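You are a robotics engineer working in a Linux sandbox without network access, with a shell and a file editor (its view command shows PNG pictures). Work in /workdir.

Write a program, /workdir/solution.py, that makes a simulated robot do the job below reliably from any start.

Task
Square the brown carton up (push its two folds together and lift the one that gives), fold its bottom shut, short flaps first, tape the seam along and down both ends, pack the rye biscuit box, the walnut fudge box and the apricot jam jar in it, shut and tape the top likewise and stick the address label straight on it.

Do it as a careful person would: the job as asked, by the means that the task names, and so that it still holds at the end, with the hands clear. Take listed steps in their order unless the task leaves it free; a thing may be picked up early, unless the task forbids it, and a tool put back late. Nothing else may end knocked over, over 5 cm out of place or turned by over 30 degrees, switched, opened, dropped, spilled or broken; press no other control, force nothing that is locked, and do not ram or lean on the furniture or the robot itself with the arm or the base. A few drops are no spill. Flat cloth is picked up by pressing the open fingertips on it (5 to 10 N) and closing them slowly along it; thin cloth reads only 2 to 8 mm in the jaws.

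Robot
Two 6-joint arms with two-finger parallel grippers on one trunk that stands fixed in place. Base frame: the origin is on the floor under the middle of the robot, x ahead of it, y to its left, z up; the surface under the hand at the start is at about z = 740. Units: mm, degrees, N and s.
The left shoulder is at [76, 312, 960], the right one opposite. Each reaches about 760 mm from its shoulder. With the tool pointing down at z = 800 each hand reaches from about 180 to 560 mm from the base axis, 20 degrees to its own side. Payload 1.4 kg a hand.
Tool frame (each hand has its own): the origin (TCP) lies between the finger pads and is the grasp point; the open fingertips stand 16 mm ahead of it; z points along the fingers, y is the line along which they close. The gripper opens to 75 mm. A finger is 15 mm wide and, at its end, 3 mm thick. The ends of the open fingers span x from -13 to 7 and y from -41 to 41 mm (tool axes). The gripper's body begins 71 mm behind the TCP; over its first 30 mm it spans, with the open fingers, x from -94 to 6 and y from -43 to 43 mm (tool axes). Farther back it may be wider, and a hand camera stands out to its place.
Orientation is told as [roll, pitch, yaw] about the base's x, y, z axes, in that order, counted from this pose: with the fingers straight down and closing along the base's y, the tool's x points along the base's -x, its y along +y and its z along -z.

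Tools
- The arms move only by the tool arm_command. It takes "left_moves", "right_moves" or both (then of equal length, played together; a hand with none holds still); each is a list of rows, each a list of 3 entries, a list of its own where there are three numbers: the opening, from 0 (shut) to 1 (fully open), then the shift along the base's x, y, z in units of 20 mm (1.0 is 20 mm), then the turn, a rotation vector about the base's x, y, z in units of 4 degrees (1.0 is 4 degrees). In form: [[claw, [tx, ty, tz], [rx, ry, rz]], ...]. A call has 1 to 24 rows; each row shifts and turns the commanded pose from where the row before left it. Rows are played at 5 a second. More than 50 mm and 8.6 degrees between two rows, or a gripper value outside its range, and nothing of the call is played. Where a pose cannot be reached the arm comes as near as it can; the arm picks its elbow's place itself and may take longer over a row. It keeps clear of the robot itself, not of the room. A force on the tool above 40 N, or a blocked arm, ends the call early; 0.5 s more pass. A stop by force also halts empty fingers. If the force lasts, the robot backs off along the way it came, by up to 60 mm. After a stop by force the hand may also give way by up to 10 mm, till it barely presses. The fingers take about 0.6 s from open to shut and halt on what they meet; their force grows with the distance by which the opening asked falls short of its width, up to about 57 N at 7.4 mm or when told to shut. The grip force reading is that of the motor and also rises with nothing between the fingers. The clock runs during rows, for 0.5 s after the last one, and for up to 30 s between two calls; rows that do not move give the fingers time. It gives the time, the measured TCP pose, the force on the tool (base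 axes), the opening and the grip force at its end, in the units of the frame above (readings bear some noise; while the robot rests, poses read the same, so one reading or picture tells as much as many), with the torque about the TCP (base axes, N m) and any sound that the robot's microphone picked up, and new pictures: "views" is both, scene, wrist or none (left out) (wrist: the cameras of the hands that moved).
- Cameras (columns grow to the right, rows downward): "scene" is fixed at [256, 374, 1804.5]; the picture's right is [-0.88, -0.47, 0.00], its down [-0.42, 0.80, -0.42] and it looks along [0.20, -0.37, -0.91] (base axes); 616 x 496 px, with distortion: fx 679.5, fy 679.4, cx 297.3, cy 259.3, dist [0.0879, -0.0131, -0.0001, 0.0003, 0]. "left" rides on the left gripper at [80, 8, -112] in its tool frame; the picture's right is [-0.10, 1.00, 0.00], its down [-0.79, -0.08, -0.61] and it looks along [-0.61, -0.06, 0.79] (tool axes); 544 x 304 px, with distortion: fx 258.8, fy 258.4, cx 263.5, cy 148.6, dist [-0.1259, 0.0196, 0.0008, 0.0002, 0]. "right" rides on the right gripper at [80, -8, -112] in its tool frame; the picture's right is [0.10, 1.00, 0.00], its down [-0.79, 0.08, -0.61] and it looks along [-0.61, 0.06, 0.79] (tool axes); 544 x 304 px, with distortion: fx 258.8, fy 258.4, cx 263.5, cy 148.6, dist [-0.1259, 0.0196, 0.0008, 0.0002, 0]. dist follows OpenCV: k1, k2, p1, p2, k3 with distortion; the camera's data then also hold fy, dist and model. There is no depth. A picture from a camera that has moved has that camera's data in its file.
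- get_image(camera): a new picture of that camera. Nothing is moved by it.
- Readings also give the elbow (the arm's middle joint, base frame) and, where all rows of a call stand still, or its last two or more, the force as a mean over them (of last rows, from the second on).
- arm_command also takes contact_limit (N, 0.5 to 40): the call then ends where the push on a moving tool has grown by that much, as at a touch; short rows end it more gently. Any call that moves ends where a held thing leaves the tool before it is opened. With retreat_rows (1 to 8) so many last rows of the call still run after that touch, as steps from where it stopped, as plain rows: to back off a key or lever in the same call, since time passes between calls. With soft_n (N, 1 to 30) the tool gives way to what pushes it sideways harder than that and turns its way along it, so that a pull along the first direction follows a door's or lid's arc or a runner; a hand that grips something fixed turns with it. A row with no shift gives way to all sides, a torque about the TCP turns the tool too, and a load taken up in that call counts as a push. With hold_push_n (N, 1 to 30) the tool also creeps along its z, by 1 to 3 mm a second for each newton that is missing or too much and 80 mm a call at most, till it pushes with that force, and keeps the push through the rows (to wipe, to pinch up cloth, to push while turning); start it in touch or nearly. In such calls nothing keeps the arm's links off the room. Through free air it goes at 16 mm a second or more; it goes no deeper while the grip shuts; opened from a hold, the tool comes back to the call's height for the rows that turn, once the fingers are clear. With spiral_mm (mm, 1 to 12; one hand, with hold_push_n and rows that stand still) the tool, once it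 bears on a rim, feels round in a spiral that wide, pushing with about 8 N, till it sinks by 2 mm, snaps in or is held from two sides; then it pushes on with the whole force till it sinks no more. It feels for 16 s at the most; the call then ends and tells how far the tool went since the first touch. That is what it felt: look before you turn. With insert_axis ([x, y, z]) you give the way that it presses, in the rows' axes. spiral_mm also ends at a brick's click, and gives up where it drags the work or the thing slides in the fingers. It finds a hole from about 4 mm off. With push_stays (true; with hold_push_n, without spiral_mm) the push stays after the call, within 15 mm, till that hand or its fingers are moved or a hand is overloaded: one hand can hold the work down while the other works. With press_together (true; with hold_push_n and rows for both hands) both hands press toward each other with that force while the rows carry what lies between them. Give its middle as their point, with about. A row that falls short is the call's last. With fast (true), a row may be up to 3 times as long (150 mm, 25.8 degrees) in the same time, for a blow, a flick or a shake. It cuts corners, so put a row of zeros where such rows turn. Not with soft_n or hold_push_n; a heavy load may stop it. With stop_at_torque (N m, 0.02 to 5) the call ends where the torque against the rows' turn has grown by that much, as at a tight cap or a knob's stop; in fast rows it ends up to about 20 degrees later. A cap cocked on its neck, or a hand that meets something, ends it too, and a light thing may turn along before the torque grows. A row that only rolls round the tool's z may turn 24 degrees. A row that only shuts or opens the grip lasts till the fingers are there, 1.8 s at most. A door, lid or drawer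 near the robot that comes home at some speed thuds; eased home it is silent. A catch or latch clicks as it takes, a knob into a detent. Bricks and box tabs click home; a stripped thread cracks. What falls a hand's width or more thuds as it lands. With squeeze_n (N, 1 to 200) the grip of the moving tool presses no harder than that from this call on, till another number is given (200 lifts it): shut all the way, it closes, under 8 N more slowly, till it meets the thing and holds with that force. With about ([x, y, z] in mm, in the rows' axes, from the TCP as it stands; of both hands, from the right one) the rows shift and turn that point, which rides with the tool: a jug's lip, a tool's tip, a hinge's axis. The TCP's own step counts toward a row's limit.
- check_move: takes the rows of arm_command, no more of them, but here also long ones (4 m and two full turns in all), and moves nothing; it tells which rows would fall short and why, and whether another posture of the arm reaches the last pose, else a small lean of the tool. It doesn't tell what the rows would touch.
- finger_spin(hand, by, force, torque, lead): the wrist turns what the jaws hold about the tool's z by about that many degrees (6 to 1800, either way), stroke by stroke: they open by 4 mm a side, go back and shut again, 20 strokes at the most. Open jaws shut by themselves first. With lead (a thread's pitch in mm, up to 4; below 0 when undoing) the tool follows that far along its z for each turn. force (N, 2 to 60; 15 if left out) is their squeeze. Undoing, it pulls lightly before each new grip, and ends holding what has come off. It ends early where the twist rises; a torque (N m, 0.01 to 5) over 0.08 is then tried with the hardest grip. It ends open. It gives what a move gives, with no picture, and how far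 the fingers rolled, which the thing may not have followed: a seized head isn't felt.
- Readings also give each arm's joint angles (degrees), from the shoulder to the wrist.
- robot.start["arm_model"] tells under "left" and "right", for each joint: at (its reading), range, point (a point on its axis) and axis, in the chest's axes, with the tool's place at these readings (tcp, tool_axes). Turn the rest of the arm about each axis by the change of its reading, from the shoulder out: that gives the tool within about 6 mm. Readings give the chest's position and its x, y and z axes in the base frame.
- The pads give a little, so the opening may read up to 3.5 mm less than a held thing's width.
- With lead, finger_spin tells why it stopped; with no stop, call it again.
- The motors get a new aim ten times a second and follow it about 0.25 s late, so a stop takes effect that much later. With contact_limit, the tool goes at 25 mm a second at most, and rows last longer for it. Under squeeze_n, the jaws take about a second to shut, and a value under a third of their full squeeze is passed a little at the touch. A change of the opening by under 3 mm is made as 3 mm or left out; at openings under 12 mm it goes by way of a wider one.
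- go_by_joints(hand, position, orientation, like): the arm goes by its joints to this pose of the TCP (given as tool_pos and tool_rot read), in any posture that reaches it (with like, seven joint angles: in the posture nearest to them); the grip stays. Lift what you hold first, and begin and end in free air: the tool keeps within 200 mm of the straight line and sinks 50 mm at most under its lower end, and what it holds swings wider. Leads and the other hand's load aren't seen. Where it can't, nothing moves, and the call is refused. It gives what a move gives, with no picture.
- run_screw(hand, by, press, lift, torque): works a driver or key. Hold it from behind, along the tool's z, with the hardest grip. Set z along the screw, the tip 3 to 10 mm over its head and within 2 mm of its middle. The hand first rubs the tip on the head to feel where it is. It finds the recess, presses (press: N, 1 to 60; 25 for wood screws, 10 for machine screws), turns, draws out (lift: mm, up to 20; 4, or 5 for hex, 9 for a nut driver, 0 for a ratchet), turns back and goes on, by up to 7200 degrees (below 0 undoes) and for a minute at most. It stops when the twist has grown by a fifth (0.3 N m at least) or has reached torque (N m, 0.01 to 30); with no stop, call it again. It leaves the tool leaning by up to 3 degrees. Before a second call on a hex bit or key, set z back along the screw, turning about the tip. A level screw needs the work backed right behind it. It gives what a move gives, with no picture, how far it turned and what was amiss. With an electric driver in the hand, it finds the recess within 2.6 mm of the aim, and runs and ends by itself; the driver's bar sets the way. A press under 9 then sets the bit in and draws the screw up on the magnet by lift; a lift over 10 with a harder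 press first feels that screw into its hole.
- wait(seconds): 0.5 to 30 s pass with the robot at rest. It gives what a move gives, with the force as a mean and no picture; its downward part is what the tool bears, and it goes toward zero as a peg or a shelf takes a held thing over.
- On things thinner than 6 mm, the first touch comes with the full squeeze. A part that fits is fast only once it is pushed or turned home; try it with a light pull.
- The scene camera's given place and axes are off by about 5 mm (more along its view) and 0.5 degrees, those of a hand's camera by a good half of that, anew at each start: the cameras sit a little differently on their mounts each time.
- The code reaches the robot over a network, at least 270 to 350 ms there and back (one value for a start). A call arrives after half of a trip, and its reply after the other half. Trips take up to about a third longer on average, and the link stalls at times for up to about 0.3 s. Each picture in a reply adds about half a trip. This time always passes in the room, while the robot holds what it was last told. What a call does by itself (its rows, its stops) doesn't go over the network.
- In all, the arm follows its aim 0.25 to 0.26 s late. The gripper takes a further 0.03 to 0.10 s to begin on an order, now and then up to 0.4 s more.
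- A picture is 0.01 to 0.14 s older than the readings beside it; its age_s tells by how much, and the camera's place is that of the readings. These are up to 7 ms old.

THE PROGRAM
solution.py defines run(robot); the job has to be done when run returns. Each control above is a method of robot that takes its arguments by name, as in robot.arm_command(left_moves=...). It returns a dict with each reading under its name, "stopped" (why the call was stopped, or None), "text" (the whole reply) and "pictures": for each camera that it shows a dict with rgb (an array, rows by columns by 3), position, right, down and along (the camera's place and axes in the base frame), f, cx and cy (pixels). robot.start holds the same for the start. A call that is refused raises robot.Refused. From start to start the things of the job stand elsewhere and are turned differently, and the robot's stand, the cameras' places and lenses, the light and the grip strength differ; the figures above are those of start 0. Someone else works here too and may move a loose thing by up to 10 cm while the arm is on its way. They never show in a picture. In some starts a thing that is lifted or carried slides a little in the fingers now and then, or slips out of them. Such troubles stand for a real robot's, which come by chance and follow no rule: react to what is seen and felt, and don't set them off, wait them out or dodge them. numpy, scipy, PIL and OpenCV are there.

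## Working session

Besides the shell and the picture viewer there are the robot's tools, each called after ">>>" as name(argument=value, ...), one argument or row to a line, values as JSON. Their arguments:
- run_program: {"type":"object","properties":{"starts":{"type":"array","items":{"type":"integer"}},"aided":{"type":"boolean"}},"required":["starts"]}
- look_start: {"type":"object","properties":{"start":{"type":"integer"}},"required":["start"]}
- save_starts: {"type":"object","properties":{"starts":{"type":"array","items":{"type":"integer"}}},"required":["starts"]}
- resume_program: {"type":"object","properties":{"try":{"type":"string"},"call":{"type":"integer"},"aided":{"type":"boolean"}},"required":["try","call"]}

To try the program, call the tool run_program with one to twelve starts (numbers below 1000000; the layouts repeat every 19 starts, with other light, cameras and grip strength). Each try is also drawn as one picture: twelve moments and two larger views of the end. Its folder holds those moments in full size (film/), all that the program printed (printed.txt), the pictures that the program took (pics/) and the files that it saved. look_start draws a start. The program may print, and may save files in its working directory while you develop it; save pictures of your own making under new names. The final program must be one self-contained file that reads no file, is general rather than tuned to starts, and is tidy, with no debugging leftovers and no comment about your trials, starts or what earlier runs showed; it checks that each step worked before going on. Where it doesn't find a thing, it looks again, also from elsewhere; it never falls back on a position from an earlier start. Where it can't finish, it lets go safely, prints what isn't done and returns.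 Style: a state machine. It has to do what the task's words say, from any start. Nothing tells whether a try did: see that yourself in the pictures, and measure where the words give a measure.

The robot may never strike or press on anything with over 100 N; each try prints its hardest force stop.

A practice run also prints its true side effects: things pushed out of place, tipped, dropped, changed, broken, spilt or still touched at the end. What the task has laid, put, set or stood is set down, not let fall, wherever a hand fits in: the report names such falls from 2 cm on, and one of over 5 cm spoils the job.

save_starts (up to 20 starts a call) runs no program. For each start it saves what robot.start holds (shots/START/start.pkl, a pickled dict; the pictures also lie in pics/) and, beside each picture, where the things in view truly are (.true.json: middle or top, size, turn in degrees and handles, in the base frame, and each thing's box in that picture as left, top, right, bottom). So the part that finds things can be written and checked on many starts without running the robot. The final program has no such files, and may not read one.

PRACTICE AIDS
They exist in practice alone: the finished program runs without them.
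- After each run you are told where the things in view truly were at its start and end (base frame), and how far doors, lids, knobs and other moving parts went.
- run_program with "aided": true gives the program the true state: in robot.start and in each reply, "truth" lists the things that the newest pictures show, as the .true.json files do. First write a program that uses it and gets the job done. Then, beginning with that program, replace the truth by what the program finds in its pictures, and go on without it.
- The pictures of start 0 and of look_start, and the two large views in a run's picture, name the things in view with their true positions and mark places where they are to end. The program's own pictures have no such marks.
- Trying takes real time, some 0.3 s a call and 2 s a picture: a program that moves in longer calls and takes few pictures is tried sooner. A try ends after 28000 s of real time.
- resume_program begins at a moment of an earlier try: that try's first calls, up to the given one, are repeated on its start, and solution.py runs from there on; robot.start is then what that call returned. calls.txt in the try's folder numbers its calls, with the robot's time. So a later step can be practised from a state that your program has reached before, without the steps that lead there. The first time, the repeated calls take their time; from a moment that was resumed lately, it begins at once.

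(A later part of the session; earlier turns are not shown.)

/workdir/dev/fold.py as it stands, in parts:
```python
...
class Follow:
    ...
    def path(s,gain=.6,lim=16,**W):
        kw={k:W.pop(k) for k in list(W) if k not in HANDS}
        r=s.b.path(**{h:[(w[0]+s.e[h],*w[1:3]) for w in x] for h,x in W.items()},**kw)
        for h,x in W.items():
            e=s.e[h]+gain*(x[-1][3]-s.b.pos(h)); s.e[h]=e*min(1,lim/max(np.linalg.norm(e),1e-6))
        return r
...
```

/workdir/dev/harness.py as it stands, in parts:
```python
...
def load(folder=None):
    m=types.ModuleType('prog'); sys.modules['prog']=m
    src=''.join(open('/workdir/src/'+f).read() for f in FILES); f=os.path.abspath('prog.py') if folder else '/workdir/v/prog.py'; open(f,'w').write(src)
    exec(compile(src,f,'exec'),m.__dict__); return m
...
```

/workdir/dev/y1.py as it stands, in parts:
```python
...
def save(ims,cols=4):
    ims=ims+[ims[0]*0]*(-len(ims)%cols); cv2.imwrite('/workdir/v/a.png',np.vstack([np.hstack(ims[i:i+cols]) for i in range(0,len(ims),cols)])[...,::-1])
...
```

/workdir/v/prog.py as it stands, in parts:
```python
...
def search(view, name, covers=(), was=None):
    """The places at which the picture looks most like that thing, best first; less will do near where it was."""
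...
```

```bash
cd /workdir && cat dev/surv.py dev/harness.py; nproc
```

```text
from vw import *
import sys,json,types
from PIL import Image
import prog as P
RF={**pickle.load(open('rf0.pkl','rb')),**pickle.load(open('rf1.pkl','rb'))}
def pic(f):
    d=json.load(open(f[:-4]+'.json')); d['rgb']=np.array(Image.open(f).convert('RGB')); return d
def hand_of(h,d):
    s=SIDE[h]; M=np.column_stack([[-.1031*s,.9947,0],[-.7833,-.0816*s,-.6161],[-.6129,-.0632*s,.7876]]); return M
def replay(run,verbose=False):
    f=f'/workdir/runs/{run}/'; J0=job(sorted(glob.glob(f+'state_*.pkl'),key=lambda p:int(os.path.basename(p).split('_')[1]))[0])
    files=[p for p in sorted(glob.glob(f+'pics/*.png')) if not os.path.basename(p).startswith('000')]
    # mount from a saved view
    mounts={}
    for e,p in entries(run):
        for c,pk,r in e[-1]:
            if c in HANDS and c not in mounts:
                R=np.column_stack([pk[k] for k in('right','down','along')]); hp,hR=r[c][:2]; mounts[c]=(hR.T@(pk['position']-hp),hR.T@R)
        if len(mounts)==2: break
    J=Job.__new__(Job); J.__dict__.update(J0.__dict__); J.arms=J0.arms; J.arms.offsets={h:np.zeros(6) for h in HANDS}; J.world=W=World(J.arms); J.leaflet=None
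    it=iter(files)
    def shoot(camera):
        p=next(it); assert camera in p,(camera,p); d=pic(p); rd={h:Pose(J.parks[h].p-Z*3,J.parks[h].R,1.) for h in HANDS}
        if camera in HANDS:
            R=np.column_stack([d[k] for k in('right','down','along')])@mounts[camera][1].T; R=Rotation.from_matrix(R).as_matrix(); rd[camera]=Pose(d['position']-R@mounts[camera][0],R,1.)
        return View(camera,d,rd,W.tints[camera],0)
    W.shoot=shoot; J.park=lambda *h:None; J.view_from=lambda hand,*a:shoot(hand)
    if verbose:
        ob=W.observe
        def observe(v,names,trial=False):
            o=ob(v,names,trial)
            if not trial: print(v.camera[0],{k[:4]:x for k,x in o.items() if x[1]},np.round(W[v.camera],1),np.round(W.spread(v.camera),1)[3:])
            return o
        W.observe=observe
    t=time.process_time(); J.survey(); o=run[-3:]; D=[]
    for h in HANDS:
        d=W[h]-RF[run,h][1]; D.append([d[0],d[1:4].sum(),d[4],d[5]]); o+=f' | {h[0]} {np.round(D[-1],1)}'
    print(o,f'{time.process_time()-t:.0f}s',flush=True); return D
if __name__=='__main__':
    v=sys.argv[1]=='v'
    D=[replay(r,v) for r in sys.argv[2:]]; print('rms',np.round(np.sqrt((np.array(D)**2).mean((0,1))),2).tolist())
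"""development only: runs src/* with truth logging, a watchdog and saved states"""
import sys,os,signal,pickle,time,types,json,traceback,glob,numpy as np
np.set_printoptions(precision=1,suppress=True,linewidth=220)
FILES=('a_arms.py','b_eyes.py','c_poses.py','d_job.py')
def load(folder=None):
    m=types.ModuleType('prog'); sys.modules['prog']=m
    src=''.join(open('/workdir/src/'+f).read() for f in FILES); f=os.path.abspath('prog.py') if folder else '/workdir/v/prog.py'; open(f,'w').write(src)
    exec(compile(src,f,'exec'),m.__dict__); return m
def I(v): return '('+','.join('-' if np.isnan(x) else str(int(round(x))) for x in v)+')'
class Spy:
    def __init__(s,r): s.r=r; s.start=r.start; s.Refused=r.Refused; s.n=0; s.T={}; s.fresh=set(); s.last=r.start; s.log=[]; s.take(r.start)
    def take(s,x):
        if 'left_tool_pos' in x: s.last=x
        if x.get('truth'):
            for t in x['truth']: s.T[t['name'].replace('brown carton ','')]=t
            s.fresh={t['name'].replace('brown carton ','') for t in x['truth']}
        return x
    def __getattr__(s,k):
        f=getattr(s.r,k)
        def g(**kw):
            if s.n>3000: raise SystemExit
            x=f(**kw); s.n+=1
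            odd=[l for l in x['text'].split('\n') if l and not l.startswith(('time_s','left_','right_','chest','stops so far')) and 'joints allow' not in l and not l.startswith('heard: rip') and 'as much as was asked' not in l and not ('left the tool' in l and 'right hand' in l and kw.get('right_moves',[[1]])[-1][0]==0 and x['right_finger_gap']<10 and x['right_finger_gap']>1)]
            if k!='get_image' and odd and odd!=['heard: snap']: print(f'   [{s.n}]',[(l[:6]+l[l.index('would meet'):] if 'would meet' in l else l)[:90] for l in odd])
            return s.take(x)
        return g
def watchdog(t):
    def boom(*a): traceback.print_stack(a[1]); print('WATCHDOG'); sys.stdout.flush(); os._exit(1)
    try: signal.signal(signal.SIGVTALRM,boom); signal.setitimer(signal.ITIMER_VIRTUAL,t)
    except Exception as e: print('no watchdog',e)
NAMES={'flat carton':'brown carton','gun':'red tape gun','feeder':'label feeder'}
def true_state(P,T,fresh,name):
    """what the world's state of that name should be"""
    nan=np.nan; now=lambda k:T[k]['now'] if k in fresh else nan
    if name in P.RIM:
        F=[f'{x} {name} flap' for x in (('left','right','back','front') if name=='bottom' else ('right','left','back','front'))]
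        ang=[T[k]['now'] for k in ('left wall','right wall') if k in fresh]+[180-T[k]['now'] for k in ('back wall',) if k in fresh]
        if 'brown carton' not in fresh: return np.full(8,nan)
        c=T['brown carton']; sk=(ang[0]-90 if ang else 0)*(1 if name=='bottom' else -1); seam=(c['yaw']+180)%360 if name=='bottom' else c['yaw']%360
        m=np.array(c['centre'])+P.seam_axes(seam)@[P.sin(sk),P.cos(sk),0]*76
        return np.array([*m[:2],seam,sk if ang else nan,*map(now,F)])
    if name=='label':
        if 'address label' not in fresh: return np.full(5,nan)
        L=T['address label']; az=L['yaw']+90; return np.r_[L['centre']+P.heading(az,L['tilt'])*52.5,az,L['tilt']]
    k='brown carton' if 'carton' in name else NAMES.get(name,name)
    if k not in T: return np.full(5 if name=='lying carton' else 3,nan)
    o=[*T[k]['centre'][:2],T[k]['yaw']]
    return np.array(o+[now('right wall'),now('back bottom flap')] if name=='lying carton' else o)
def key(x): return '%.1f_%.0f_%.0f'%(x['time_s'],x['left_tool_pos'][0],x['right_tool_pos'][1])
class Dev:
    """a job with the truth printed beside what it believes"""
    def __init__(s,robot,resume=None,cpu=1500,spy=(),loud=False):
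        s.loud=loud
        watchdog(cpu); s.P=P=load('.'); s.r=r=Spy(robot); s.t0=time.time(); s.views=[]
        if robot.start['time_s']>0:
            num=lambda f:np.array([float(v) for v in f.split('_')[-3:]]); me=num(key(robot.start))
            hits=[f for f in sorted(glob.glob('/workdir/runs/*/state_*_*_*.pkl')) if (np.abs(num(f[:-4])-me)<(1.2,2.1,2.1)).all()]
            if not hits:
                for f in sorted(glob.glob('/workdir/runs/110*/state_*.pkl')):
                    if key(pickle.load(open(f,'rb'))['job'].arms.reply)==key(robot.start): hits=[f]; break
            hits.sort(key=lambda f:(f.split('/')[-2],os.path.getmtime(f)))
            d=pickle.load(open(hits[-1],'rb')); s.j=j=d['job']; r.n=d['n']; r.T=d['T']; j.arms.robot=r
            new=P.Job(types.SimpleNamespace(start=dict(robot.start,pictures={'scene':s.pack(j.scene)[1]})))
            if 'todo' not in vars(j): j.todo=list(P.TASKS)[(0 if 'bottom' not in j.world.slots else 1 if j.end=='bottom' else 2+len(j.packed)):]
            for old,fresh in ((j,new),(j.arms,new.arms),(j.world,new.world)):
                for k,v in vars(fresh).items(): vars(old).setdefault(k,v)
        else: s.j=j=P.Job(r)
        look,shoot,observe=P.Job.look,P.World.shoot,P.World.observe; s.seen=[]
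        def looked(j,name,spread,views,*a,**k):
            s.seen=[]; before=j.world[name]; ok=look(j,name,spread,views,*a,**k); t=true_state(P,r.T,s.fresh,name); e=j.world[name]-t
            if len(t)==3: e[2]=P.wrap(e[2],180)*(name!=P.JAR)
            line=f' [{r.n}] look {name[:7]} {"%.2f"%ok if ok else "NO"} true{I(t)} err{I(e)} '+' '.join(s.seen[:6]); log.write(line+'\n')
            if s.loud or (not ok and j.state not in('square','find_carton')) or ok and np.nanmax(np.r_[0,np.abs(e[:2])])>30: print(line[:100])
            s.fresh=set(); s.views.append((r.n,name,spread,before,j.world[name],t,[s.pack(v) for v in views])); return ok
        s.shots=[]
        def shot(w,c): v=shoot(w,c); s.fresh|=r.fresh; s.shots=s.shots[-5:]+[v]; return v
        def observed(w,v,names,trial=False,**k):
            o=observe(w,v,names,trial,**k)
            if not trial: s.seen.append(v.camera[0]+'%d/%d'%o[names[0]])
            return o
        play=P.Arms.play; log=open('log.txt','w')
        def played(a,tracks,**k):
            try: return play(a,tracks,**k)
            finally:
                M,o=(j.rim().axes,j.rim().middle) if j.end in j.world.things else (np.eye(3),0)
                log.write(f'{r.n} {j.state[:9]} t{a.reply["time_s"]:.0f}'+''.join(f' |{h[0]} {I((a.pose(h).p-o)@M)} e{I((a.pose(h).p-a.goal(h).p)@M)} F{I(a.force(h)@M)} g{a.gap(h):.0f}' for h in tracks)+' '+' '.join(l[7:] for l in a.reply['text'].split('\n') if l.startswith('heard')).replace('rip, ','')+(s.peek() if j.state in spy else '')+'\n'); log.flush()
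        P.Arms.play=played
        lar=P.Job.look_at_roller
        def rolled(j): s.seen=[]; w=j.world; b=(w.mean.copy(),w.cov.copy(),dict(w.slots),list(w.things),w.fixed,j.end,tuple(j.arms.pose('right'))); o=lar(j); pickle.dump((b,[s.pack(v) for v in s.shots[-2:]],s.peek()),open(f'roller_{r.n}.pkl','wb')); log.write(f' [{r.n}] slip {I(o)} {s.peek()}\n'); return o
        P.Job.look_at_roller=rolled
        share=P.View.share
        def shared(v,stuff,pts):
            o=share(v,stuff,pts)
            if len(o)<20: log.write(f' [{r.n}] share {stuff} {np.round(o*100,1)}\n'); s.views.append((r.n,'share',stuff,pts,(v.eye,v.R),None,[s.pack(v)]))
            return o
        P.View.share=shared
        s.fresh=set(); P.Job.look,P.World.shoot,P.World.observe=looked,shot,observed
    @staticmethod
    def pack(v): return (v.camera,dict(position=v.told.p,right=v.told.R[:,0],down=v.told.R[:,1],along=v.told.R[:,2],f=v.K[0,0],fy=v.K[1,1],cx=v.K[0,2],cy=v.K[1,2],dist=v.dist,rgb=v.rgb),{h:tuple(x) for h,x in v.readings.items()})
    def peek(s):
        j,P,r=s.j,s.P,s.r; r.get_image(camera='scene'); o=' ##'; T=r.T; A=j.arms
        if j.state in('stand_up','set_upright','turn_over') and 'brown carton' in r.fresh:
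            k=P.Rim('bottom',*j.place); c=np.array(T['brown carton']['centre']); o=f' ## at{I((c-k.middle*(1,1,0))@k.axes)} tilt{T["brown carton"].get("tilt")} '+str({n[:12]:round(T[n]['now']) for n in r.fresh if 'now' in T[n] and abs(T[n]['now'])>4 and ('bottom' in n or j.state=='stand_up')})
            if 'inside' in r.fresh: o+=' up'+I(((T['inside']['top']-c)@k.axes))
            return o
        if j.end not in j.world.things: return ''
        t=true_state(P,T,r.fresh,j.end); k=j.rim()
        if not np.isnan(t[0]): s.rim=P.Rim(j.end,*t[:3]); o+=' box'+I(np.r_[(s.rim.middle-k.middle)@k.axes[:,:2],t[2]-k.seam,t[3:]])
        k=getattr(s,'rim',k)
        if j.state=='turn_over' and 'inside' in r.fresh: c=np.array(T['brown carton']['centre']); u=(T['inside']['top']-c)@k.axes; o=f' ## swing {P.atan2(u[0],-u[2]):.0f} side {u[1]:.0f} at{I((c-k.middle*(1,1,0))@k.axes)}'
        if j.state in('pack','pick_goods'): o=' ##'+''.join(f' {n[0]}'+I(np.r_[(T[n]['centre']-k.middle*(1,1,0)-(0,0,740))@k.axes,P.wrap(T[n]['yaw']-k.seam,180)]) for n in P.GOODS if n in r.fresh)
        if 'label' in j.state and 'address label' in r.fresh: L=T['address label']; o+=' label'+I(np.r_[(L['centre']-k.middle)@k.axes,P.wrap(L['yaw']+90-k.seam,180),L['tilt'],np.array(L['foot_top_z'])-848])
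        elif A.load['right'] and 'red tape gun' in r.fresh:
            g=T['red tape gun']; h=A.pose('right'); g0=P.gun_grip(np.zeros(3),np.eye(3)); Rg=h.R@g0.R.T; mine=h.p-Rg@g0.p; c=np.array(g['centre'])
            Rg=P.turn(np.degrees(np.cross(P.unit(Rg@[-94,-17,0]),P.unit(g['handles'][0]-c))))@Rg; ro=c+Rg@P.ROLLER
            o+=' roller'+I((ro-k.middle)@k.axes)+' off'+I((ro-mine)@Rg)+' ax'+I(np.degrees(P.held_gun(h)[1][:,2]@k.axes)[::2])
        return o
    def keep(s):
        a=s.j.arms; reply=a.reply; a.robot=None; a.reply={k:v for k,v in reply.items() if k not in('pictures','truth')}
        try: pickle.dump(dict(job=s.j,n=s.r.n,T=s.r.T),open(f'state_{s.r.n}_{key(s.r.last)}.pkl','wb'))
        finally: a.robot=s.r; a.reply=reply
    def tell(s,tag='',name=None):
        """the true state from a new scene picture"""
        j=s.j; P=s.P; r=s.r; r.get_image(camera='scene'); name=name or [k for k in j.world.things if k in P.RIM or 'carton' in k][0]
        o=f' [{r.n}] {tag} true{I(true_state(P,r.T,r.fresh,name))}'
        if name in P.RIM:
            k=j.rim(); o+=''.join(f' {h[0]}{I((j.arms.pose(h).p-k.middle)@k.axes)}F{I(j.arms.force(h)@k.axes)}' for h in P.HANDS)
        print(o)
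    def run(s,until=(),most=60,troubles=6):
        j=s.j; P=s.P; s.troubles=0; s.states=open('states.txt','w')
        try:
            for _ in range(most):
                if j.state=='done' or j.state in until or (j.state,j.end) in until: break
                st=j.state; j.step(); s.keep()
                if j.state=='recover':
                    print('  TROUBLE',s.r.n,s.peek()); s.troubles+=1
                    if s.troubles>troubles: break
                if st=='tape' and not j.taped: print('  not whole',end=' ')
                s.states.write(f'{s.r.n} {j.state}; '); s.states.flush()
                if s.loud or j.state in('true_up','refold','set_upright','recover','square'): print(f'{s.r.n} {j.state};',end=' ')
        except P.Trouble as e: print('TROUBLE',j.state,repr(e)[:200],traceback.extract_tb(e.__traceback__)[-3:][0].line[:70]); s.tell()
        finally: print('todo',j.todo,f'{time.time()-s.t0:.0f}s cpu {time.process_time():.0f}'); pickle.dump(s.views,open('views.pkl','wb'))
2
```

```bash
cd /workdir/dev && timeout 200 python surv.py v 144_start129; timeout 200 python surv.py v 144_start130; ls ../runs | tail -30 | tr '\n' ' '
```

```text
s {'flat': (125, 203)} [ 0.2  0.6  4.2 -0.1 -0.   0. ] [0.4 0.4 0.5]
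s {'feed': (95, 105)} [ 0.1  0.4  4.  -0.1 -0.1  0. ] [0.4 0.4 0.5]
s {'rye ': (20, 45)} [ 0.1  0.4  4.1 -0.1 -0.1  0. ] [0.4 0.4 0.5]
s {'waln': (21, 34)} [ 0.1  0.4  3.9 -0.1 -0.1  0. ] [0.3 0.3 0.5]
s {'apri': (12, 21)} [ 0.1  0.4  3.8 -0.1 -0.1 -0. ] [0.3 0.3 0.5]
l {'flat': (21, 82), 'rye ': (24, 61), 'waln': (32, 38), 'apri': (30, 36)} [ 0.1  0.6 -0.8  1.1 -0.6 -2.7] [0.6 0.8 1. ]
l {'flat': (54, 140), 'rye ': (32, 58), 'waln': (13, 17)} [ 0.6  0.7 -0.5  1.8 -0.3 -1.9] [0.5 0.3 0.8]
l {'flat': (46, 95), 'rye ': (27, 35), 'waln': (60, 66)} [ 0.5  0.6 -0.4  2.  -0.3 -1.8] [0.4 0.3 0.7]
l {'flat': (46, 72), 'rye ': (54, 54), 'waln': (24, 34)} [ 0.4  0.4 -0.1  2.1 -0.4 -1.8] [0.4 0.2 0.6]
l {'flat': (89, 192), 'rye ': (9, 33), 'waln': (9, 9)} [ 0.3  0.4 -0.2  2.  -0.5 -2. ] [0.4 0.2 0.5]
l {'flat': (28, 86), 'rye ': (12, 23), 'waln': (4, 17), 'apri': (11, 13)} [ 0.3  0.4 -0.1  2.  -0.5 -2.1] [0.3 0.2 0.5]
r {'flat': (16, 85), 'feed': (80, 106)} [ 0.3  0.3 -1.1  0.9 -0.1  0.9] [0.7 0.9 1.1]
r {'flat': (0, 65), 'feed': (10, 117)} [-0.4  0.3 -1.2  0.7 -1.2 -0.3] [0.6 0.4 0.8]
r {'flat': (6, 15), 'feed': (92, 142)} [ 0.3 -0.1 -1.7  1.1 -0.8  1.2] [0.5 0.3 0.7]
r {'flat': (17, 33), 'feed': (70, 141)} [ 0.5 -0.2 -1.5  0.8 -0.7  1.5] [0.5 0.3 0.6]
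r {'gun': (64, 100)} [ 0.6 -0.2 -1.5  0.8 -0.7  1.5] [0.5 0.3 0.6]
r {'flat': (7, 106), 'feed': (5, 131), 'gun': (6, 12)} [ 0.8 -0.2 -1.5  1.1 -0.5  2.1] [0.4 0.2 0.6]
r {'flat': (39, 133), 'feed': (94, 128), 'gun': (3, 28)} [ 0.8 -0.2 -1.5  0.9 -0.5  2.1] [0.4 0.2 0.5]
129 | l [-0.  -0.1  0.5  0.5] | r [ 0.1  0.4 -2.1 -0.5] 8s
rms [0.06, 0.3, 1.49, 0.46]
s {'flat': (158, 259)} [ 0.1  0.3  3.2 -0.1  0.  -0. ] [0.4 0.4 0.5]
s {'feed': (95, 107)} [ 0.1  0.2  3.2 -0.   0.  -0. ] [0.4 0.4 0.5]
s {'gun': (57, 78)} [ 0.1  0.3  3.1 -0.   0.   0. ] [0.3 0.4 0.5]
s {'rye ': (21, 35)} [ 0.1  0.4  3.1 -0.   0.1  0. ] [0.3 0.3 0.5]
s {'waln': (22, 26)} [ 0.   0.5  3.2 -0.   0.1  0. ] [0.3 0.3 0.5]
l {'flat': (17, 63), 'rye ': (26, 40), 'waln': (15, 43)} [-0.5  0.7 -0.7  0.8  0.7  2.6] [0.6 0.8 1.2]
l {'apri': (19, 32)} [-0.6  0.7 -0.7  0.8  0.7  2.5] [0.6 0.8 1.2]
l {'flat': (61, 151), 'rye ': (20, 50), 'waln': (16, 16), 'apri': (29, 33)} [-0.4  0.7 -0.6  1.1  0.4  2.9] [0.4 0.3 0.7]
l {'flat': (14, 56), 'rye ': (26, 37), 'waln': (15, 29)} [-0.5  0.7 -0.5  1.1  0.2  2.7] [0.4 0.3 0.7]
l {'flat': (57, 113), 'rye ': (39, 70), 'waln': (22, 40)} [-0.5  0.5 -0.1  1.  -0.1  2.9] [0.4 0.2 0.5]
l {'flat': (61, 157), 'rye ': (24, 24)} [-0.6  0.5 -0.1  1.  -0.1  2.7] [0.3 0.2 0.4]
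l {'flat': (59, 126), 'feed': (3, 3), 'rye ': (32, 32), 'waln': (15, 26)} [-0.6  0.5 -0.1  1.1 -0.1  2.7] [0.3 0.1 0.4]
r {'flat': (6, 24), 'feed': (71, 81), 'gun': (8, 25)} [ 0.7  0.6 -0.7  0.9  0.3 -0.1] [0.6 0.7 1.1]
r {'flat': (47, 123), 'feed': (57, 91), 'gun': (23, 43)} [ 1.3  0.6 -0.4  0.3  1.3 -0.2] [0.4 0.3 0.5]
r {'flat': (30, 46), 'feed': (140, 142), 'gun': (43, 61)} [ 1.1  0.4 -0.4  0.4  1.4 -0.2] [0.3 0.2 0.4]
r {'flat': (41, 57), 'feed': (132, 149), 'gun': (66, 86)} [ 1.1  0.4 -0.3  0.4  1.4 -0.1] [0.3 0.2 0.4]
r {'flat': (34, 127), 'feed': (134, 154)} [ 1.1  0.4 -0.3  0.3  1.4 -0.3] [0.3 0.1 0.4]
r {'flat': (14, 33), 'feed': (133, 161)} [ 1.1  0.3 -0.3  0.3  1.4 -0.3] [0.3 0.1 0.3]
130 | l [ 0.1 -0.4  0.1  0.2] | r [ 0.6 -0.2 -0.  -0. ] 4s
rms [0.43, 0.3, 0.08, 0.16]
141_start106 141_start107 141_start110 141_start113 141_start114 141_start99 142_start115 142_start116 142_start117 142_start118 142_start119 142_start120 142_start121 142_start122 142_start123 142_start124 143_start122 143_start124 144_start122 144_start125 144_start126 144_start127 144_start128 144_start129 144_start130 144_start131 144_start132 144_start133 144_start141 144_start147 
```

```bash
cd /workdir/runs && for s in 125 127 129 132; do echo == $s; grep -n " tape " 144_start$s/log.txt | awk '{print}' | grep -n -i "snap\|slip" | cut -c1-170; done; grep " tape \|slip" 144_start125/log.txt | head -24 | cut -c1-150
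```

```text
== 125
17:175:242 tape t584 |r (178,17,122) e(17,0,-15) F(6,-1,-4) g22 snap
38:216:292 tape t717 |r (178,19,123) e(18,1,-21) F(7,-1,-4) g22 snap
47:360:476 tape t1126 |r (-107,5,135) e(-29,-2,-3) F(-7,0,-7) g22 snap, rip
59:372:488 tape t1167 |r (179,12,125) e(22,1,-12) F(8,-1,-2) g22 snap, snap
== 127
17:162:222 tape t554 |r (175,10,126) e(23,2,-14) F(8,3,-3) g22 snap
38:203:272 tape t693 |r (178,15,125) e(16,3,-20) F(8,-1,-3) g22 snap
59:359:467 tape t1151 |r (182,14,125) e(24,1,-11) F(7,2,-4) g22 snap, snap
== 129
17:230:321 tape t833 |r (177,8,125) e(16,-2,-22) F(5,-1,-7) g22 snap
38:271:372 tape t976 |r (177,18,125) e(17,-2,-22) F(5,0,-6) g22 snap
59:335:448 tape t1212 |r (179,-4,134) e(16,-1,-27) F(5,-1,-7) g22 snap
80:482:631 tape t1673 |r (180,16,128) e(18,1,-12) F(6,0,-3) g22 snap, snap
== 132
17:202:272 tape t684 |r (178,10,124) e(20,0,-15) F(5,0,-4) g22 snap
40:259:348 tape t875 |r (173,14,120) e(16,-3,-23) F(5,0,-5) g22 snap
61:300:399 tape t1016 |r (178,8,126) e(18,-1,-27) F(5,2,-7) g22 snap
82:456:596 tape t1486 |r (177,12,125) e(18,-4,-13) F(5,2,-8) g22 snap, snap
223 tape t533 |r (-137,1,228) e(2,-6,-20) F(0,-1,-3) g22 
224 tape t534 |r (-133,5,206) e(3,-6,-20) F(0,1,-3) g22 
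 [226] slip (6,0,6)  ## box(0,8,1,-1,90,90,90,90) roller(-132,3,23) off(5,-3,-13) ax(1,0)
228 tape t538 |r (-131,10,169) e(3,-6,-20) F(0,0,-2) g22 
229 tape t540 |r (-125,11,126) e(2,-7,-19) F(0,-1,-2) g22 
230 tape t544 |r (-108,12,134) e(-32,-3,-2) F(-6,-1,-6) g22 rip
231 tape t546 |r (-108,12,152) e(-32,-2,-2) F(-8,3,-6) g22 rip
232 tape t550 |r (-101,9,203) e(3,-5,-15) F(-1,1,-3) g22 rip
233 tape t554 |r (-69,13,193) e(-5,3,12) F(-3,2,5) g22 rip
234 tape t555 |r (-29,11,194) e(-5,3,13) F(-3,1,5) g22 rip
235 tape t560 |l (21,65,55) e(0,1,-5) F(4,-1,-2) g0 
236 tape t563 |l (26,65,13) e(-11,-13,20) F(4,2,16) g0 
237 tape t566 |r (36,12,196) e(-3,4,12) F(-1,3,2) g22 rip
238 tape t569 |r (118,9,188) e(-4,2,14) F(-1,0,2) g22 rip
239 tape t574 |r (238,7,134) e(2,-1,-9) F(0,-1,-3) g22 rip
240 tape t577 |r (248,8,102) e(14,2,-15) F(6,0,-3) g22 rip
241 tape t579 |r (249,12,83) e(15,2,-14) F(6,-1,-2) g22 
242 tape t584 |r (178,17,122) e(17,0,-15) F(6,-1,-4) g22 snap
243 tape t586 |r (226,8,114) e(2,-4,-20) F(-1,0,-2) g22 
244 tape t588 |l (37,147,49) e(0,0,-4) F(0,0,0) g0 
245 tape t592 |l (402,383,27) e(0,1,-6) F(-1,3,1) g75 
246 tape t595 |r (202,9,237) e(1,-4,-21) F(0,-1,-7) g22 
273 tape t666 |r (-136,4,229) e(2,-3,-18) F(-2,1,-2) g22 
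274 tape t668 |r (-134,6,202) e(2,-2,-22) F(-5,5,-2) g22 
```

```bash
cd /workdir/runs && for s in 144_start125 144_start127 144_start129 144_start132 144_start122 144_start126 144_start128 144_start130 144_start131 144_start141 144_start147 144_start133; do echo == $s; python - <<E
import re
rows=[];cur=[]
for l in open('$s/log.txt'):
    if 'slip' in l and l.startswith(' ['):
        cur=[l.split('##')[0].strip()]; rows.append(cur)
    elif ' tape ' in l and '|r' in l and rows:
        h=l.split(' g')[-1].strip().split(' ',1); z=re.search(r'\|r \((.*?)\)',l).group(1).split(',')
        cur.append((h[1].replace(', ','+').replace('rip','r').replace('snap','S') if len(h)>1 else '-')+':'+z[2])
for c in rows: print(' ',c[0],' '.join(c[1:14]))
E
done
```

```text
== 144_start125
  [226] slip (6,0,6) -:169 -:126 r:134 r:152 r:203 r:193 r:194 r:196 r:188 r:134 r:102 -:83 S:122
  [276] slip (7,0,5) -:174 -:128 r:133 r:151 r:203 r:192 r:192 r:195 r:186 r:125 r:105 r:84 S:123
  [472] slip (7,0,-2) -:169 -:126 S+r:135 r:153 r:203 r:194 r:195 r:197 r:188 r:148 r:104 r:86 S+S:125
== 144_start127
  [206] slip (10,0,-4) -:176 -:130 r:136 r:154 r:207 r:196 r:196 r:198 r:190 r:134 r:104 -:85 S:126
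  [256] slip (11,0,3) -:177 -:133 r:138 r:155 r:206 r:196 r:196 r:199 r:189 r:130 r:108 r:90 S:125
  [451] slip (10,0,4) -:172 -:129 r:139 r:158 r:207 r:197 r:197 r:199 r:189 r:140 r:108 r:90 S+S:125
== 144_start129
  [305] slip (15,0,-3) -:181 -:136 r:143 r:161 r:210 r:201 r:201 r:201 r:191 r:130 -:108 r:90 S:125
  [356] slip (14,0,5) -:181 -:135 r:141 r:159 r:208 r:199 r:199 r:199 r:188 r:126 r:110 r:91 S:125
  [432] slip (19,0,-15) -:182 -:140 r:151 r:169 r:217 r:207 r:207 r:207 r:195 r:131 r:123 r:96 S:134
  [615] slip (14,0,5) -:177 -:133 r:142 r:160 r:210 r:199 r:199 r:200 r:190 r:132 r:110 r:91 S+S:128
== 144_start132
  [256] slip (10,0,-3) -:174 -:131 r:138 r:156 r:207 r:197 r:198 r:200 r:191 r:135 r:104 -:86 S:124
  [332] slip (9,0,-2) -:173 -:129 r:136 r:151 r:204 r:195 r:196 r:198 r:189 r:150 -:104 r:83 S:120
  [383] slip (11,0,-3) -:174 -:131 r:141 r:158 r:210 r:195 r:195 r:198 r:190 r:126 r:111 r:93 S:126
  [580] slip (8,0,1) -:170 -:128 r:135 r:153 r:203 r:195 r:196 r:198 r:189 r:132 r:107 r:89 S+S:125
== 144_start122
  [251] slip (9,0,-1) -:173 -:129 r:136 r:153 r:207 r:195 r:195 r:198 r:189 r:139 r:105 r:87 S:125
  [464] slip (9,0,3) -:171 -:129 r:140 r:157 r:206 r:195 r:196 r:198 r:189 r:137 r:108 r:89 S+S:123
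== 144_start126
  [230] slip (9,0,1) -:176 -:130 r:136 r:155 r:204 r:195 r:195 r:197 r:188 r:133 r:103 r:86 S:123
  [438] slip (9,0,2) -:175 -:128 S+r:137 r:155 r:206 r:196 r:196 r:198 r:188 r:133 r:107 r:89 S:123
== 144_start128
  [251] slip (1,0,-3) -:167 -:122 r:128 r:146 r:198 r:188 r:189 r:190 r:181 r:141 r:102 r:84 S:117
  [447] slip (0,0,-2) -:165 -:120 S+r:129 r:148 r:195 r:189 r:189 r:190 r:180 r:134 r:104 r:85 S+S:116
== 144_start130
  [278] slip (6,0,2) -:170 -:126 r:133 r:151 r:202 r:192 r:192 r:195 r:186 r:134 r:104 r:86 S:121
  [475] slip (6,0,2) -:169 -:126 S+r:132 r:151 r:200 r:192 r:193 r:195 r:186 r:131 r:105 r:86 S+S:123
== 144_start131
  [251] slip (7,0,-12) -:171 -:129 r:138 r:156 r:204 r:194 r:194 r:197 r:188 r:133 r:105 r:87 S:123
  [460] slip (6,0,4) -:167 -:126 S+r:134 r:151 r:200 r:193 r:193 r:195 r:186 r:131 r:103 r:83 S+S:122
== 144_start141
  [240] slip (6,0,0) -:171 -:126 r:134 r:152 r:201 r:192 r:193 r:195 r:186 r:146 r:105 r:87 S:120
  [454] slip (8,0,3) -:171 -:128 r:137 r:155 r:203 r:194 r:195 r:196 r:187 r:143 r:107 r:86 S+S:121
== 144_start147
  [283] slip (6,0,-2) -:170 -:125 r:133 r:150 r:201 r:194 r:195 r:195 r:185 r:137 r:105 r:85 S:120
  [479] slip (5,0,-2) -:169 -:124 S+r:136 r:153 r:203 r:193 r:194 r:195 r:185 r:141 r:108 r:87 S+S:121
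== 144_start133
  [250] slip (9,0,-15) -:173 -:133 r:137 r:155 r:205 r:196 r:197 r:199 r:189 r:134 r:108 r:89 S:123
```

```bash
cd /workdir/dev && timeout 100 python - <<'E'
from vw import *
import glob,os,pickle
f=sorted(glob.glob('/workdir/runs/144_start130/state_*.pkl'),key=lambda p:int(os.path.basename(p).split('_')[1]))[-1]
d=pickle.load(open(f,'rb'))
for k,v in d['T'].items(): print(k,{a:b for a,b in v.items() if a not in('name','box')})
E
ls /workdir/runs/144_start130/ /workdir/runs/144_start130/film | head -80 | tr '\n' ' '; cat vw.py film.py
```

```text
brown carton {'centre': [405.0, -23.0, 795.0], 'size': [200.0, 106.0, 4.0], 'yaw': 145.0, 'tilt': 90, 'foot_top_z': [742.0, 848.0]}
rye biscuit box {'centre': [444.0, 75.0, 767.0], 'size': [115.0, 55.0, 40.0], 'yaw': -31.0, 'tilt': 0, 'foot_top_z': [747.0, 787.0]}
inside {'top': [446.0, 27.0, 748.0], 'size': [188.0, 138.0], 'yaw': 148.0}
walnut fudge box {'centre': [407.0, 10.0, 765.0], 'size': [105.0, 52.0, 36.0], 'yaw': -32.0, 'tilt': 0, 'foot_top_z': [747.0, 783.0]}
apricot jam jar {'centre': [494.0, -6.0, 772.0], 'size': [54.0, 54.0, 50.0], 'yaw': -77.0, 'tilt': 0, 'foot_top_z': [747.0, 797.0]}
address label {'centre': [430.0, 5.0, 850.0], 'size': [70.0, 105.0, 0.0], 'yaw': -125.0, 'tilt': 0, 'foot_top_z': [850.0, 850.0]}
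back bottom flap {'centre': [467.0, 60.0, 742.0], 'handles': [[423.0, 52.0, 742.0]], 'moves': 'turns', 'axis': [-0.85, 0.53, 0.0], 'pivot': [487.0, 92.0, 742.0], 'now': 90.0, 'shut_open': [90.0, 0.0]}
back wall {'centre': [492.0, 103.0, 795.0], 'moves': 'turns', 'axis': [0.0, 0.0, -1.0], 'pivot': [408.0, 159.0, 795.0], 'now': 90.3, 'shut_open': [90.0, 0.0]}
front bottom flap {'centre': [427.0, 8.0, 742.0], 'handles': [[470.0, 14.0, 742.0]], 'moves': 'turns', 'axis': [0.82, -0.57, 0.0], 'pivot': [405.0, -24.0, 742.0], 'now': 90.0, 'shut_open': [90.0, 0.0]}
left bottom flap {'centre': [499.0, -8.0, 745.0], 'handles': [[487.0, 28.0, 745.0]], 'moves': 'turns', 'axis': [0.54, 0.84, 0.0], 'pivot': [531.0, -29.0, 746.0], 'now': 89.7, 'shut_open': [90.0, 0.0]}
left wall {'centre': [532.0, -18.0, 795.0], 'moves': 'turns', 'axis': [0.0, 0.0, -1.0], 'pivot': [573.0, 45.0, 795.0], 'now': 89.7, 'shut_open': [90.0, 0.0]}
back top flap {'centre': [470.0, 72.0, 848.0], 'handles': [[453.0, 47.0, 848.0]], 'moves': 'turns', 'axis': [0.82, -0.57, 0.0], 'pivot': [492.0, 103.0, 848.0], 'now': 90.0, 'shut_open': [90.0, 0.0]}
front top flap {'centre': [427.0, 8.0, 848.0], 'handles': [[444.0, 32.0, 848.0]], 'moves': 'turns', 'axis': [-0.82, 0.57, 0.0], 'pivot': [405.0, -23.0, 848.0], 'now': 90.1, 'shut_open': [90.0, 0.0]}
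left top flap {'centre': [501.0, 4.0, 844.0], 'handles': [[476.0, 20.0, 844.0]], 'moves': 'turns', 'axis': [-0.56, -0.83, 0.0], 'pivot': [532.0, -18.0, 844.0], 'now': 89.8, 'shut_open': [90.0, 0.0]}
label feeder {'centre': [478.0, -191.0, 777.0], 'size': [120.0, 118.0, 75.0], 'yaw': -98.0, 'tilt': 0, 'foot_top_z': [740.0, 815.0]}
red tape gun {'centre': [456.0, -399.0, 769.0], 'size': [307.0, 125.0, 58.0], 'yaw': 10.0, 'tilt': 0, 'foot_top_z': [740.0, 798.0], 'handles': [[367.0, -432.0, 769.0]]}
parcel leaflet {'centre': [727.0, 105.0, 873.0], 'size': [420.0, 193.0, 265.0], 'yaw': -99.0, 'tilt': 0, 'foot_top_z': [740.0, 1005.0]}
right top flap {'centre': [396.0, 76.0, 844.0], 'handles': [[421.0, 59.0, 844.0]], 'moves': 'turns', 'axis': [0.56, 0.83, 0.0], 'pivot': [365.0, 98.0, 844.0], 'now': 89.8, 'shut_open': [90.0, 0.0]}
right wall {'centre': [365.0, 98.0, 795.0], 'moves': 'turns', 'axis': [0.0, 0.0, -1.0], 'pivot': [324.0, 35.0, 795.0], 'now': 89.7, 'shut_open': [90.0, 0.0]}
right bottom flap {'centre': [392.0, 61.0, 745.0], 'handles': [[405.0, 25.0, 745.0]], 'moves': 'turns', 'axis': [-0.53, -0.85, 0.0], 'pivot': [360.0, 81.0, 746.0], 'now': 89.7, 'shut_open': [90.0, 0.0]}
/workdir/runs/144_start130/: calls.txt film film.png log.txt pics printed.txt prog.py roller_278.pkl roller_475.pkl solution.py state_104_237.0_307_-108.pkl state_116_254.8_308_-108.pkl state_136_291.7_400_-212.pkl state_147_336.6_277_-58.pkl state_162_376.1_277_55.pkl state_167_386.3_384_-123.pkl state_182_418.6_436_-59.pkl state_187_429.4_384_-122.pkl state_201_456.4_384_-488.pkl state_209_475.4_454_-27.pkl state_236_532.3_376_-16.pkl state_256_579.5_342_-23.pkl state_261_590.4_343_-33.pkl state_273_614.0_343_-456.pkl state_298_683.4_278_107.pkl state_305_702.4_278_-454.pkl state_310_711.9_385_-154.pkl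 state_328_759.7_510_-96.pkl state_343_783.4_446_-114.pkl state_348_788.8_401_-114.pkl state_356_807.1_464_-13.pkl state_367_830.8_386_-520.pkl state_373_850.4_447_-520.pkl state_383_868.1_302_-520.pkl state_390_890.1_446_-520.pkl state_39_113.4_269_-520.pkl state_400_906.9_473_-520.pkl state_406_925.9_480_-520.pkl state_433_981.5_390_-5.pkl state_453_1030.4_363_6.pkl state_458_1041.0_367_-2.pkl state_470_1064.7_367_-458.pkl state_495_1133.4_278_141.pkl state_502_1152.2_278_-454.pkl state_507_1161.7_409_-116.pkl state_51_140.2_398_-125.pkl state_521_1187.0_409_-428.pkl state_524_1189.8_409_-364.pkl state_534_1213.6_278_-188.pkl state_552_1250.3_427_23.pkl state_568_1307.5_402_-98.pkl state_576_1332.2_279_-519.pkl state_80_194.6_412_-197.pkl state_92_218.7_366_-107.pkl states.txt views.pkl  /workdir/runs/144_start130/film: 00_0s.png 01_174s.png 02_309s.png 03_523s.png 04_658s.png 05_822s.png 06_876s.png 07_984s.png 08_1075s.png 09_1191s.png 10_1225s.png 11_1332s.png from y1 import *
import glob
def entries(run):
    """looks of a run with the job as it was at the start of that state"""
    f=f'/workdir/runs/{run}/'; S=sorted((int(os.path.basename(p).split('_')[1]),os.path.getmtime(p),p) for p in glob.glob(f+'state_*.pkl'))
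    for e in pickle.load(open(f+'views.pkl','rb')):
        c=[p for n,_,p in S if n<e[0]] or [S[0][2]]
        yield e,c[-1]
def job(p): return pickle.load(open(p,'rb'))['job']
TI={}
def mk(e,run=None): return [View(c,p,{h:Pose(*x) for h,x in r.items()},TI.setdefault((run,c),[])) for c,p,r in e[-1]]
if __name__=='__main__':
    ims=[]
    for a in sys.argv[1:]:
        run,ns=a.split(':'); ns=[int(x) for x in ns.split(',')]; done=set()
        for e,p in entries(run):
            if e[0] in ns and e[0] not in done:
                done.add(e[0]); W=job(p).world
                for v in mk(e,run):
                    if e[1]=='share': W.aim(v); im=v.rgb.copy(); uv=v.project(e[3].reshape(-1,3))
                    else:
                        W.put(e[1],e[4],1); W.aim(v); B=MODELS[e[1]](*e[4]); v.hidden+=[b for b in W.blocks(e[1],*(CARTONS if e[1] in CARTONS else ()))]; own,pl,n,outer=v.outline(B); uv=v.project(points_on(B,own,pl)) if len(own) else []
                        im=v.rgb.copy()
                        if v.camera=='scene': ims.append(cv2.copyMakeBorder(draw(W,v,[e[1]],w=110,size=304),0,0,120,120,0)); continue
                    for q in uv: cv2.circle(im,tuple(int(x) for x in np.rint(q)),1,(0,255,0),-1)
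                    ims.append(im)
    save(ims,2 if len(ims)<5 else 3)
import sys,glob
from PIL import Image
ims=[]
for a in sys.argv[1:]:
    r,ks=a.split(':')
    for k in ks.split(','):
        ims.append(Image.open(sorted(glob.glob(f'/workdir/runs/{r}/film/*'))[int(k)]).crop((70,0,570,400)))
c=min(len(ims),3); o=Image.new('RGB',(500*c,400*-(-len(ims)//c)))
for i,m in enumerate(ims): o.paste(m,(500*(i%c),400*(i//c)))
o.save('/workdir/v/a.png')
```

```bash
cd /workdir/runs/144_start130 && ls pics/*.png | awk -F/ '{print $2}' | tail -32 | tr '\n' ' '; sed -n '500,510p' calls.txt; grep -n "^47[5-9]\|^48[0-9]\|^49[0-5]" log.txt | cut -c1-130
```

```text
453_right.png 472_scene.png 473_left.png 491_scene.png 492_left.png 497_right.png 498_scene.png 502_scene.png 503_right.png 511_left.png 512_scene.png 513_scene.png 542_right.png 544_left.png 545_scene.png 547_right.png 548_scene.png 551_scene.png 552_right.png 561_right.png 562_scene.png 565_right.png 566_scene.png 568_right.png 575_left.png 577_scene.png 578_left.png 580_scene.png 581_left.png 604_right.png 606_left.png 607_scene.png 500 1148.3 s arm_command
501 1149.9 s arm_command
502 1152.2 s arm_command
503 1157.8 s arm_command
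504 1158.1 s get_image
505 1161.7 s arm_command
506 1162.0 s get_image
507 1162.5 s get_image
508 1166.8 s arm_command
509 1167.1 s get_image
510 1167.5 s get_image
353:477 tape t1077 |r (-128,8,169) e(4,-3,-19) F(0,0,-2) g22 
354:478 tape t1079 |r (-123,10,126) e(4,-3,-18) F(0,-1,-4) g22 
355:479 tape t1083 |r (-105,10,132) e(-30,0,-4) F(-10,2,-6) g22 snap, rip
356:480 tape t1085 |r (-105,9,151) e(-30,0,-4) F(-7,1,-7) g22 rip
357:481 tape t1089 |r (-101,7,200) e(3,-2,-18) F(-1,1,-2) g22 rip
358:482 tape t1093 |r (-68,12,192) e(-5,6,15) F(-3,2,4) g22 rip
359:483 tape t1094 |r (-28,10,193) e(-5,7,16) F(-2,2,3) g22 rip
360:484 tape t1099 |l (21,65,58) e(-2,2,-2) F(4,-2,0) g0 
361:485 tape t1102 |l (26,65,13) e(-13,-11,20) F(1,2,17) g0 
362:486 tape t1105 |r (36,10,195) e(-4,6,14) F(-2,4,2) g22 rip
363:487 tape t1108 |r (118,8,186) e(-4,5,14) F(-1,-1,4) g22 rip
364:488 tape t1113 |r (237,5,131) e(1,-1,-10) F(-1,-1,-5) g22 rip
365:489 tape t1116 |r (252,10,105) e(19,4,-9) F(7,-1,-3) g22 rip
366:490 tape t1118 |r (252,11,86) e(19,5,-8) F(6,0,-1) g22 rip
367:491 tape t1123 |r (180,12,123) e(19,2,-10) F(7,0,-3) g22 snap, snap
368:492 tape t1125 |r (224,4,115) e(0,-3,-16) F(-1,-1,-2) g22 
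369:493 tape t1127 |l (36,147,51) e(-3,0,-1) F(5,-3,0) g0 
370:494 tape t1131 |l (414,318,103) e(-3,2,-4) F(-1,2,1) g75 
371:495 tape t1133 |r (200,7,236) e(-1,-2,-20) F(1,1,-6) g22 
```

```bash
cd /workdir/runs/144_start130 && python - <<'E'
from PIL import Image
fs=['542_right','544_left','604_right','606_left']
o=Image.new('RGB',(1088*1,608))
for i,f in enumerate(fs): o.paste(Image.open(f'pics/{f}.png'),(544*(i%2),304*(i//2)))
o=o.resize((1632,912),Image.LANCZOS); o.save('/workdir/v/a.png')
E
```

```text
(no output)
```

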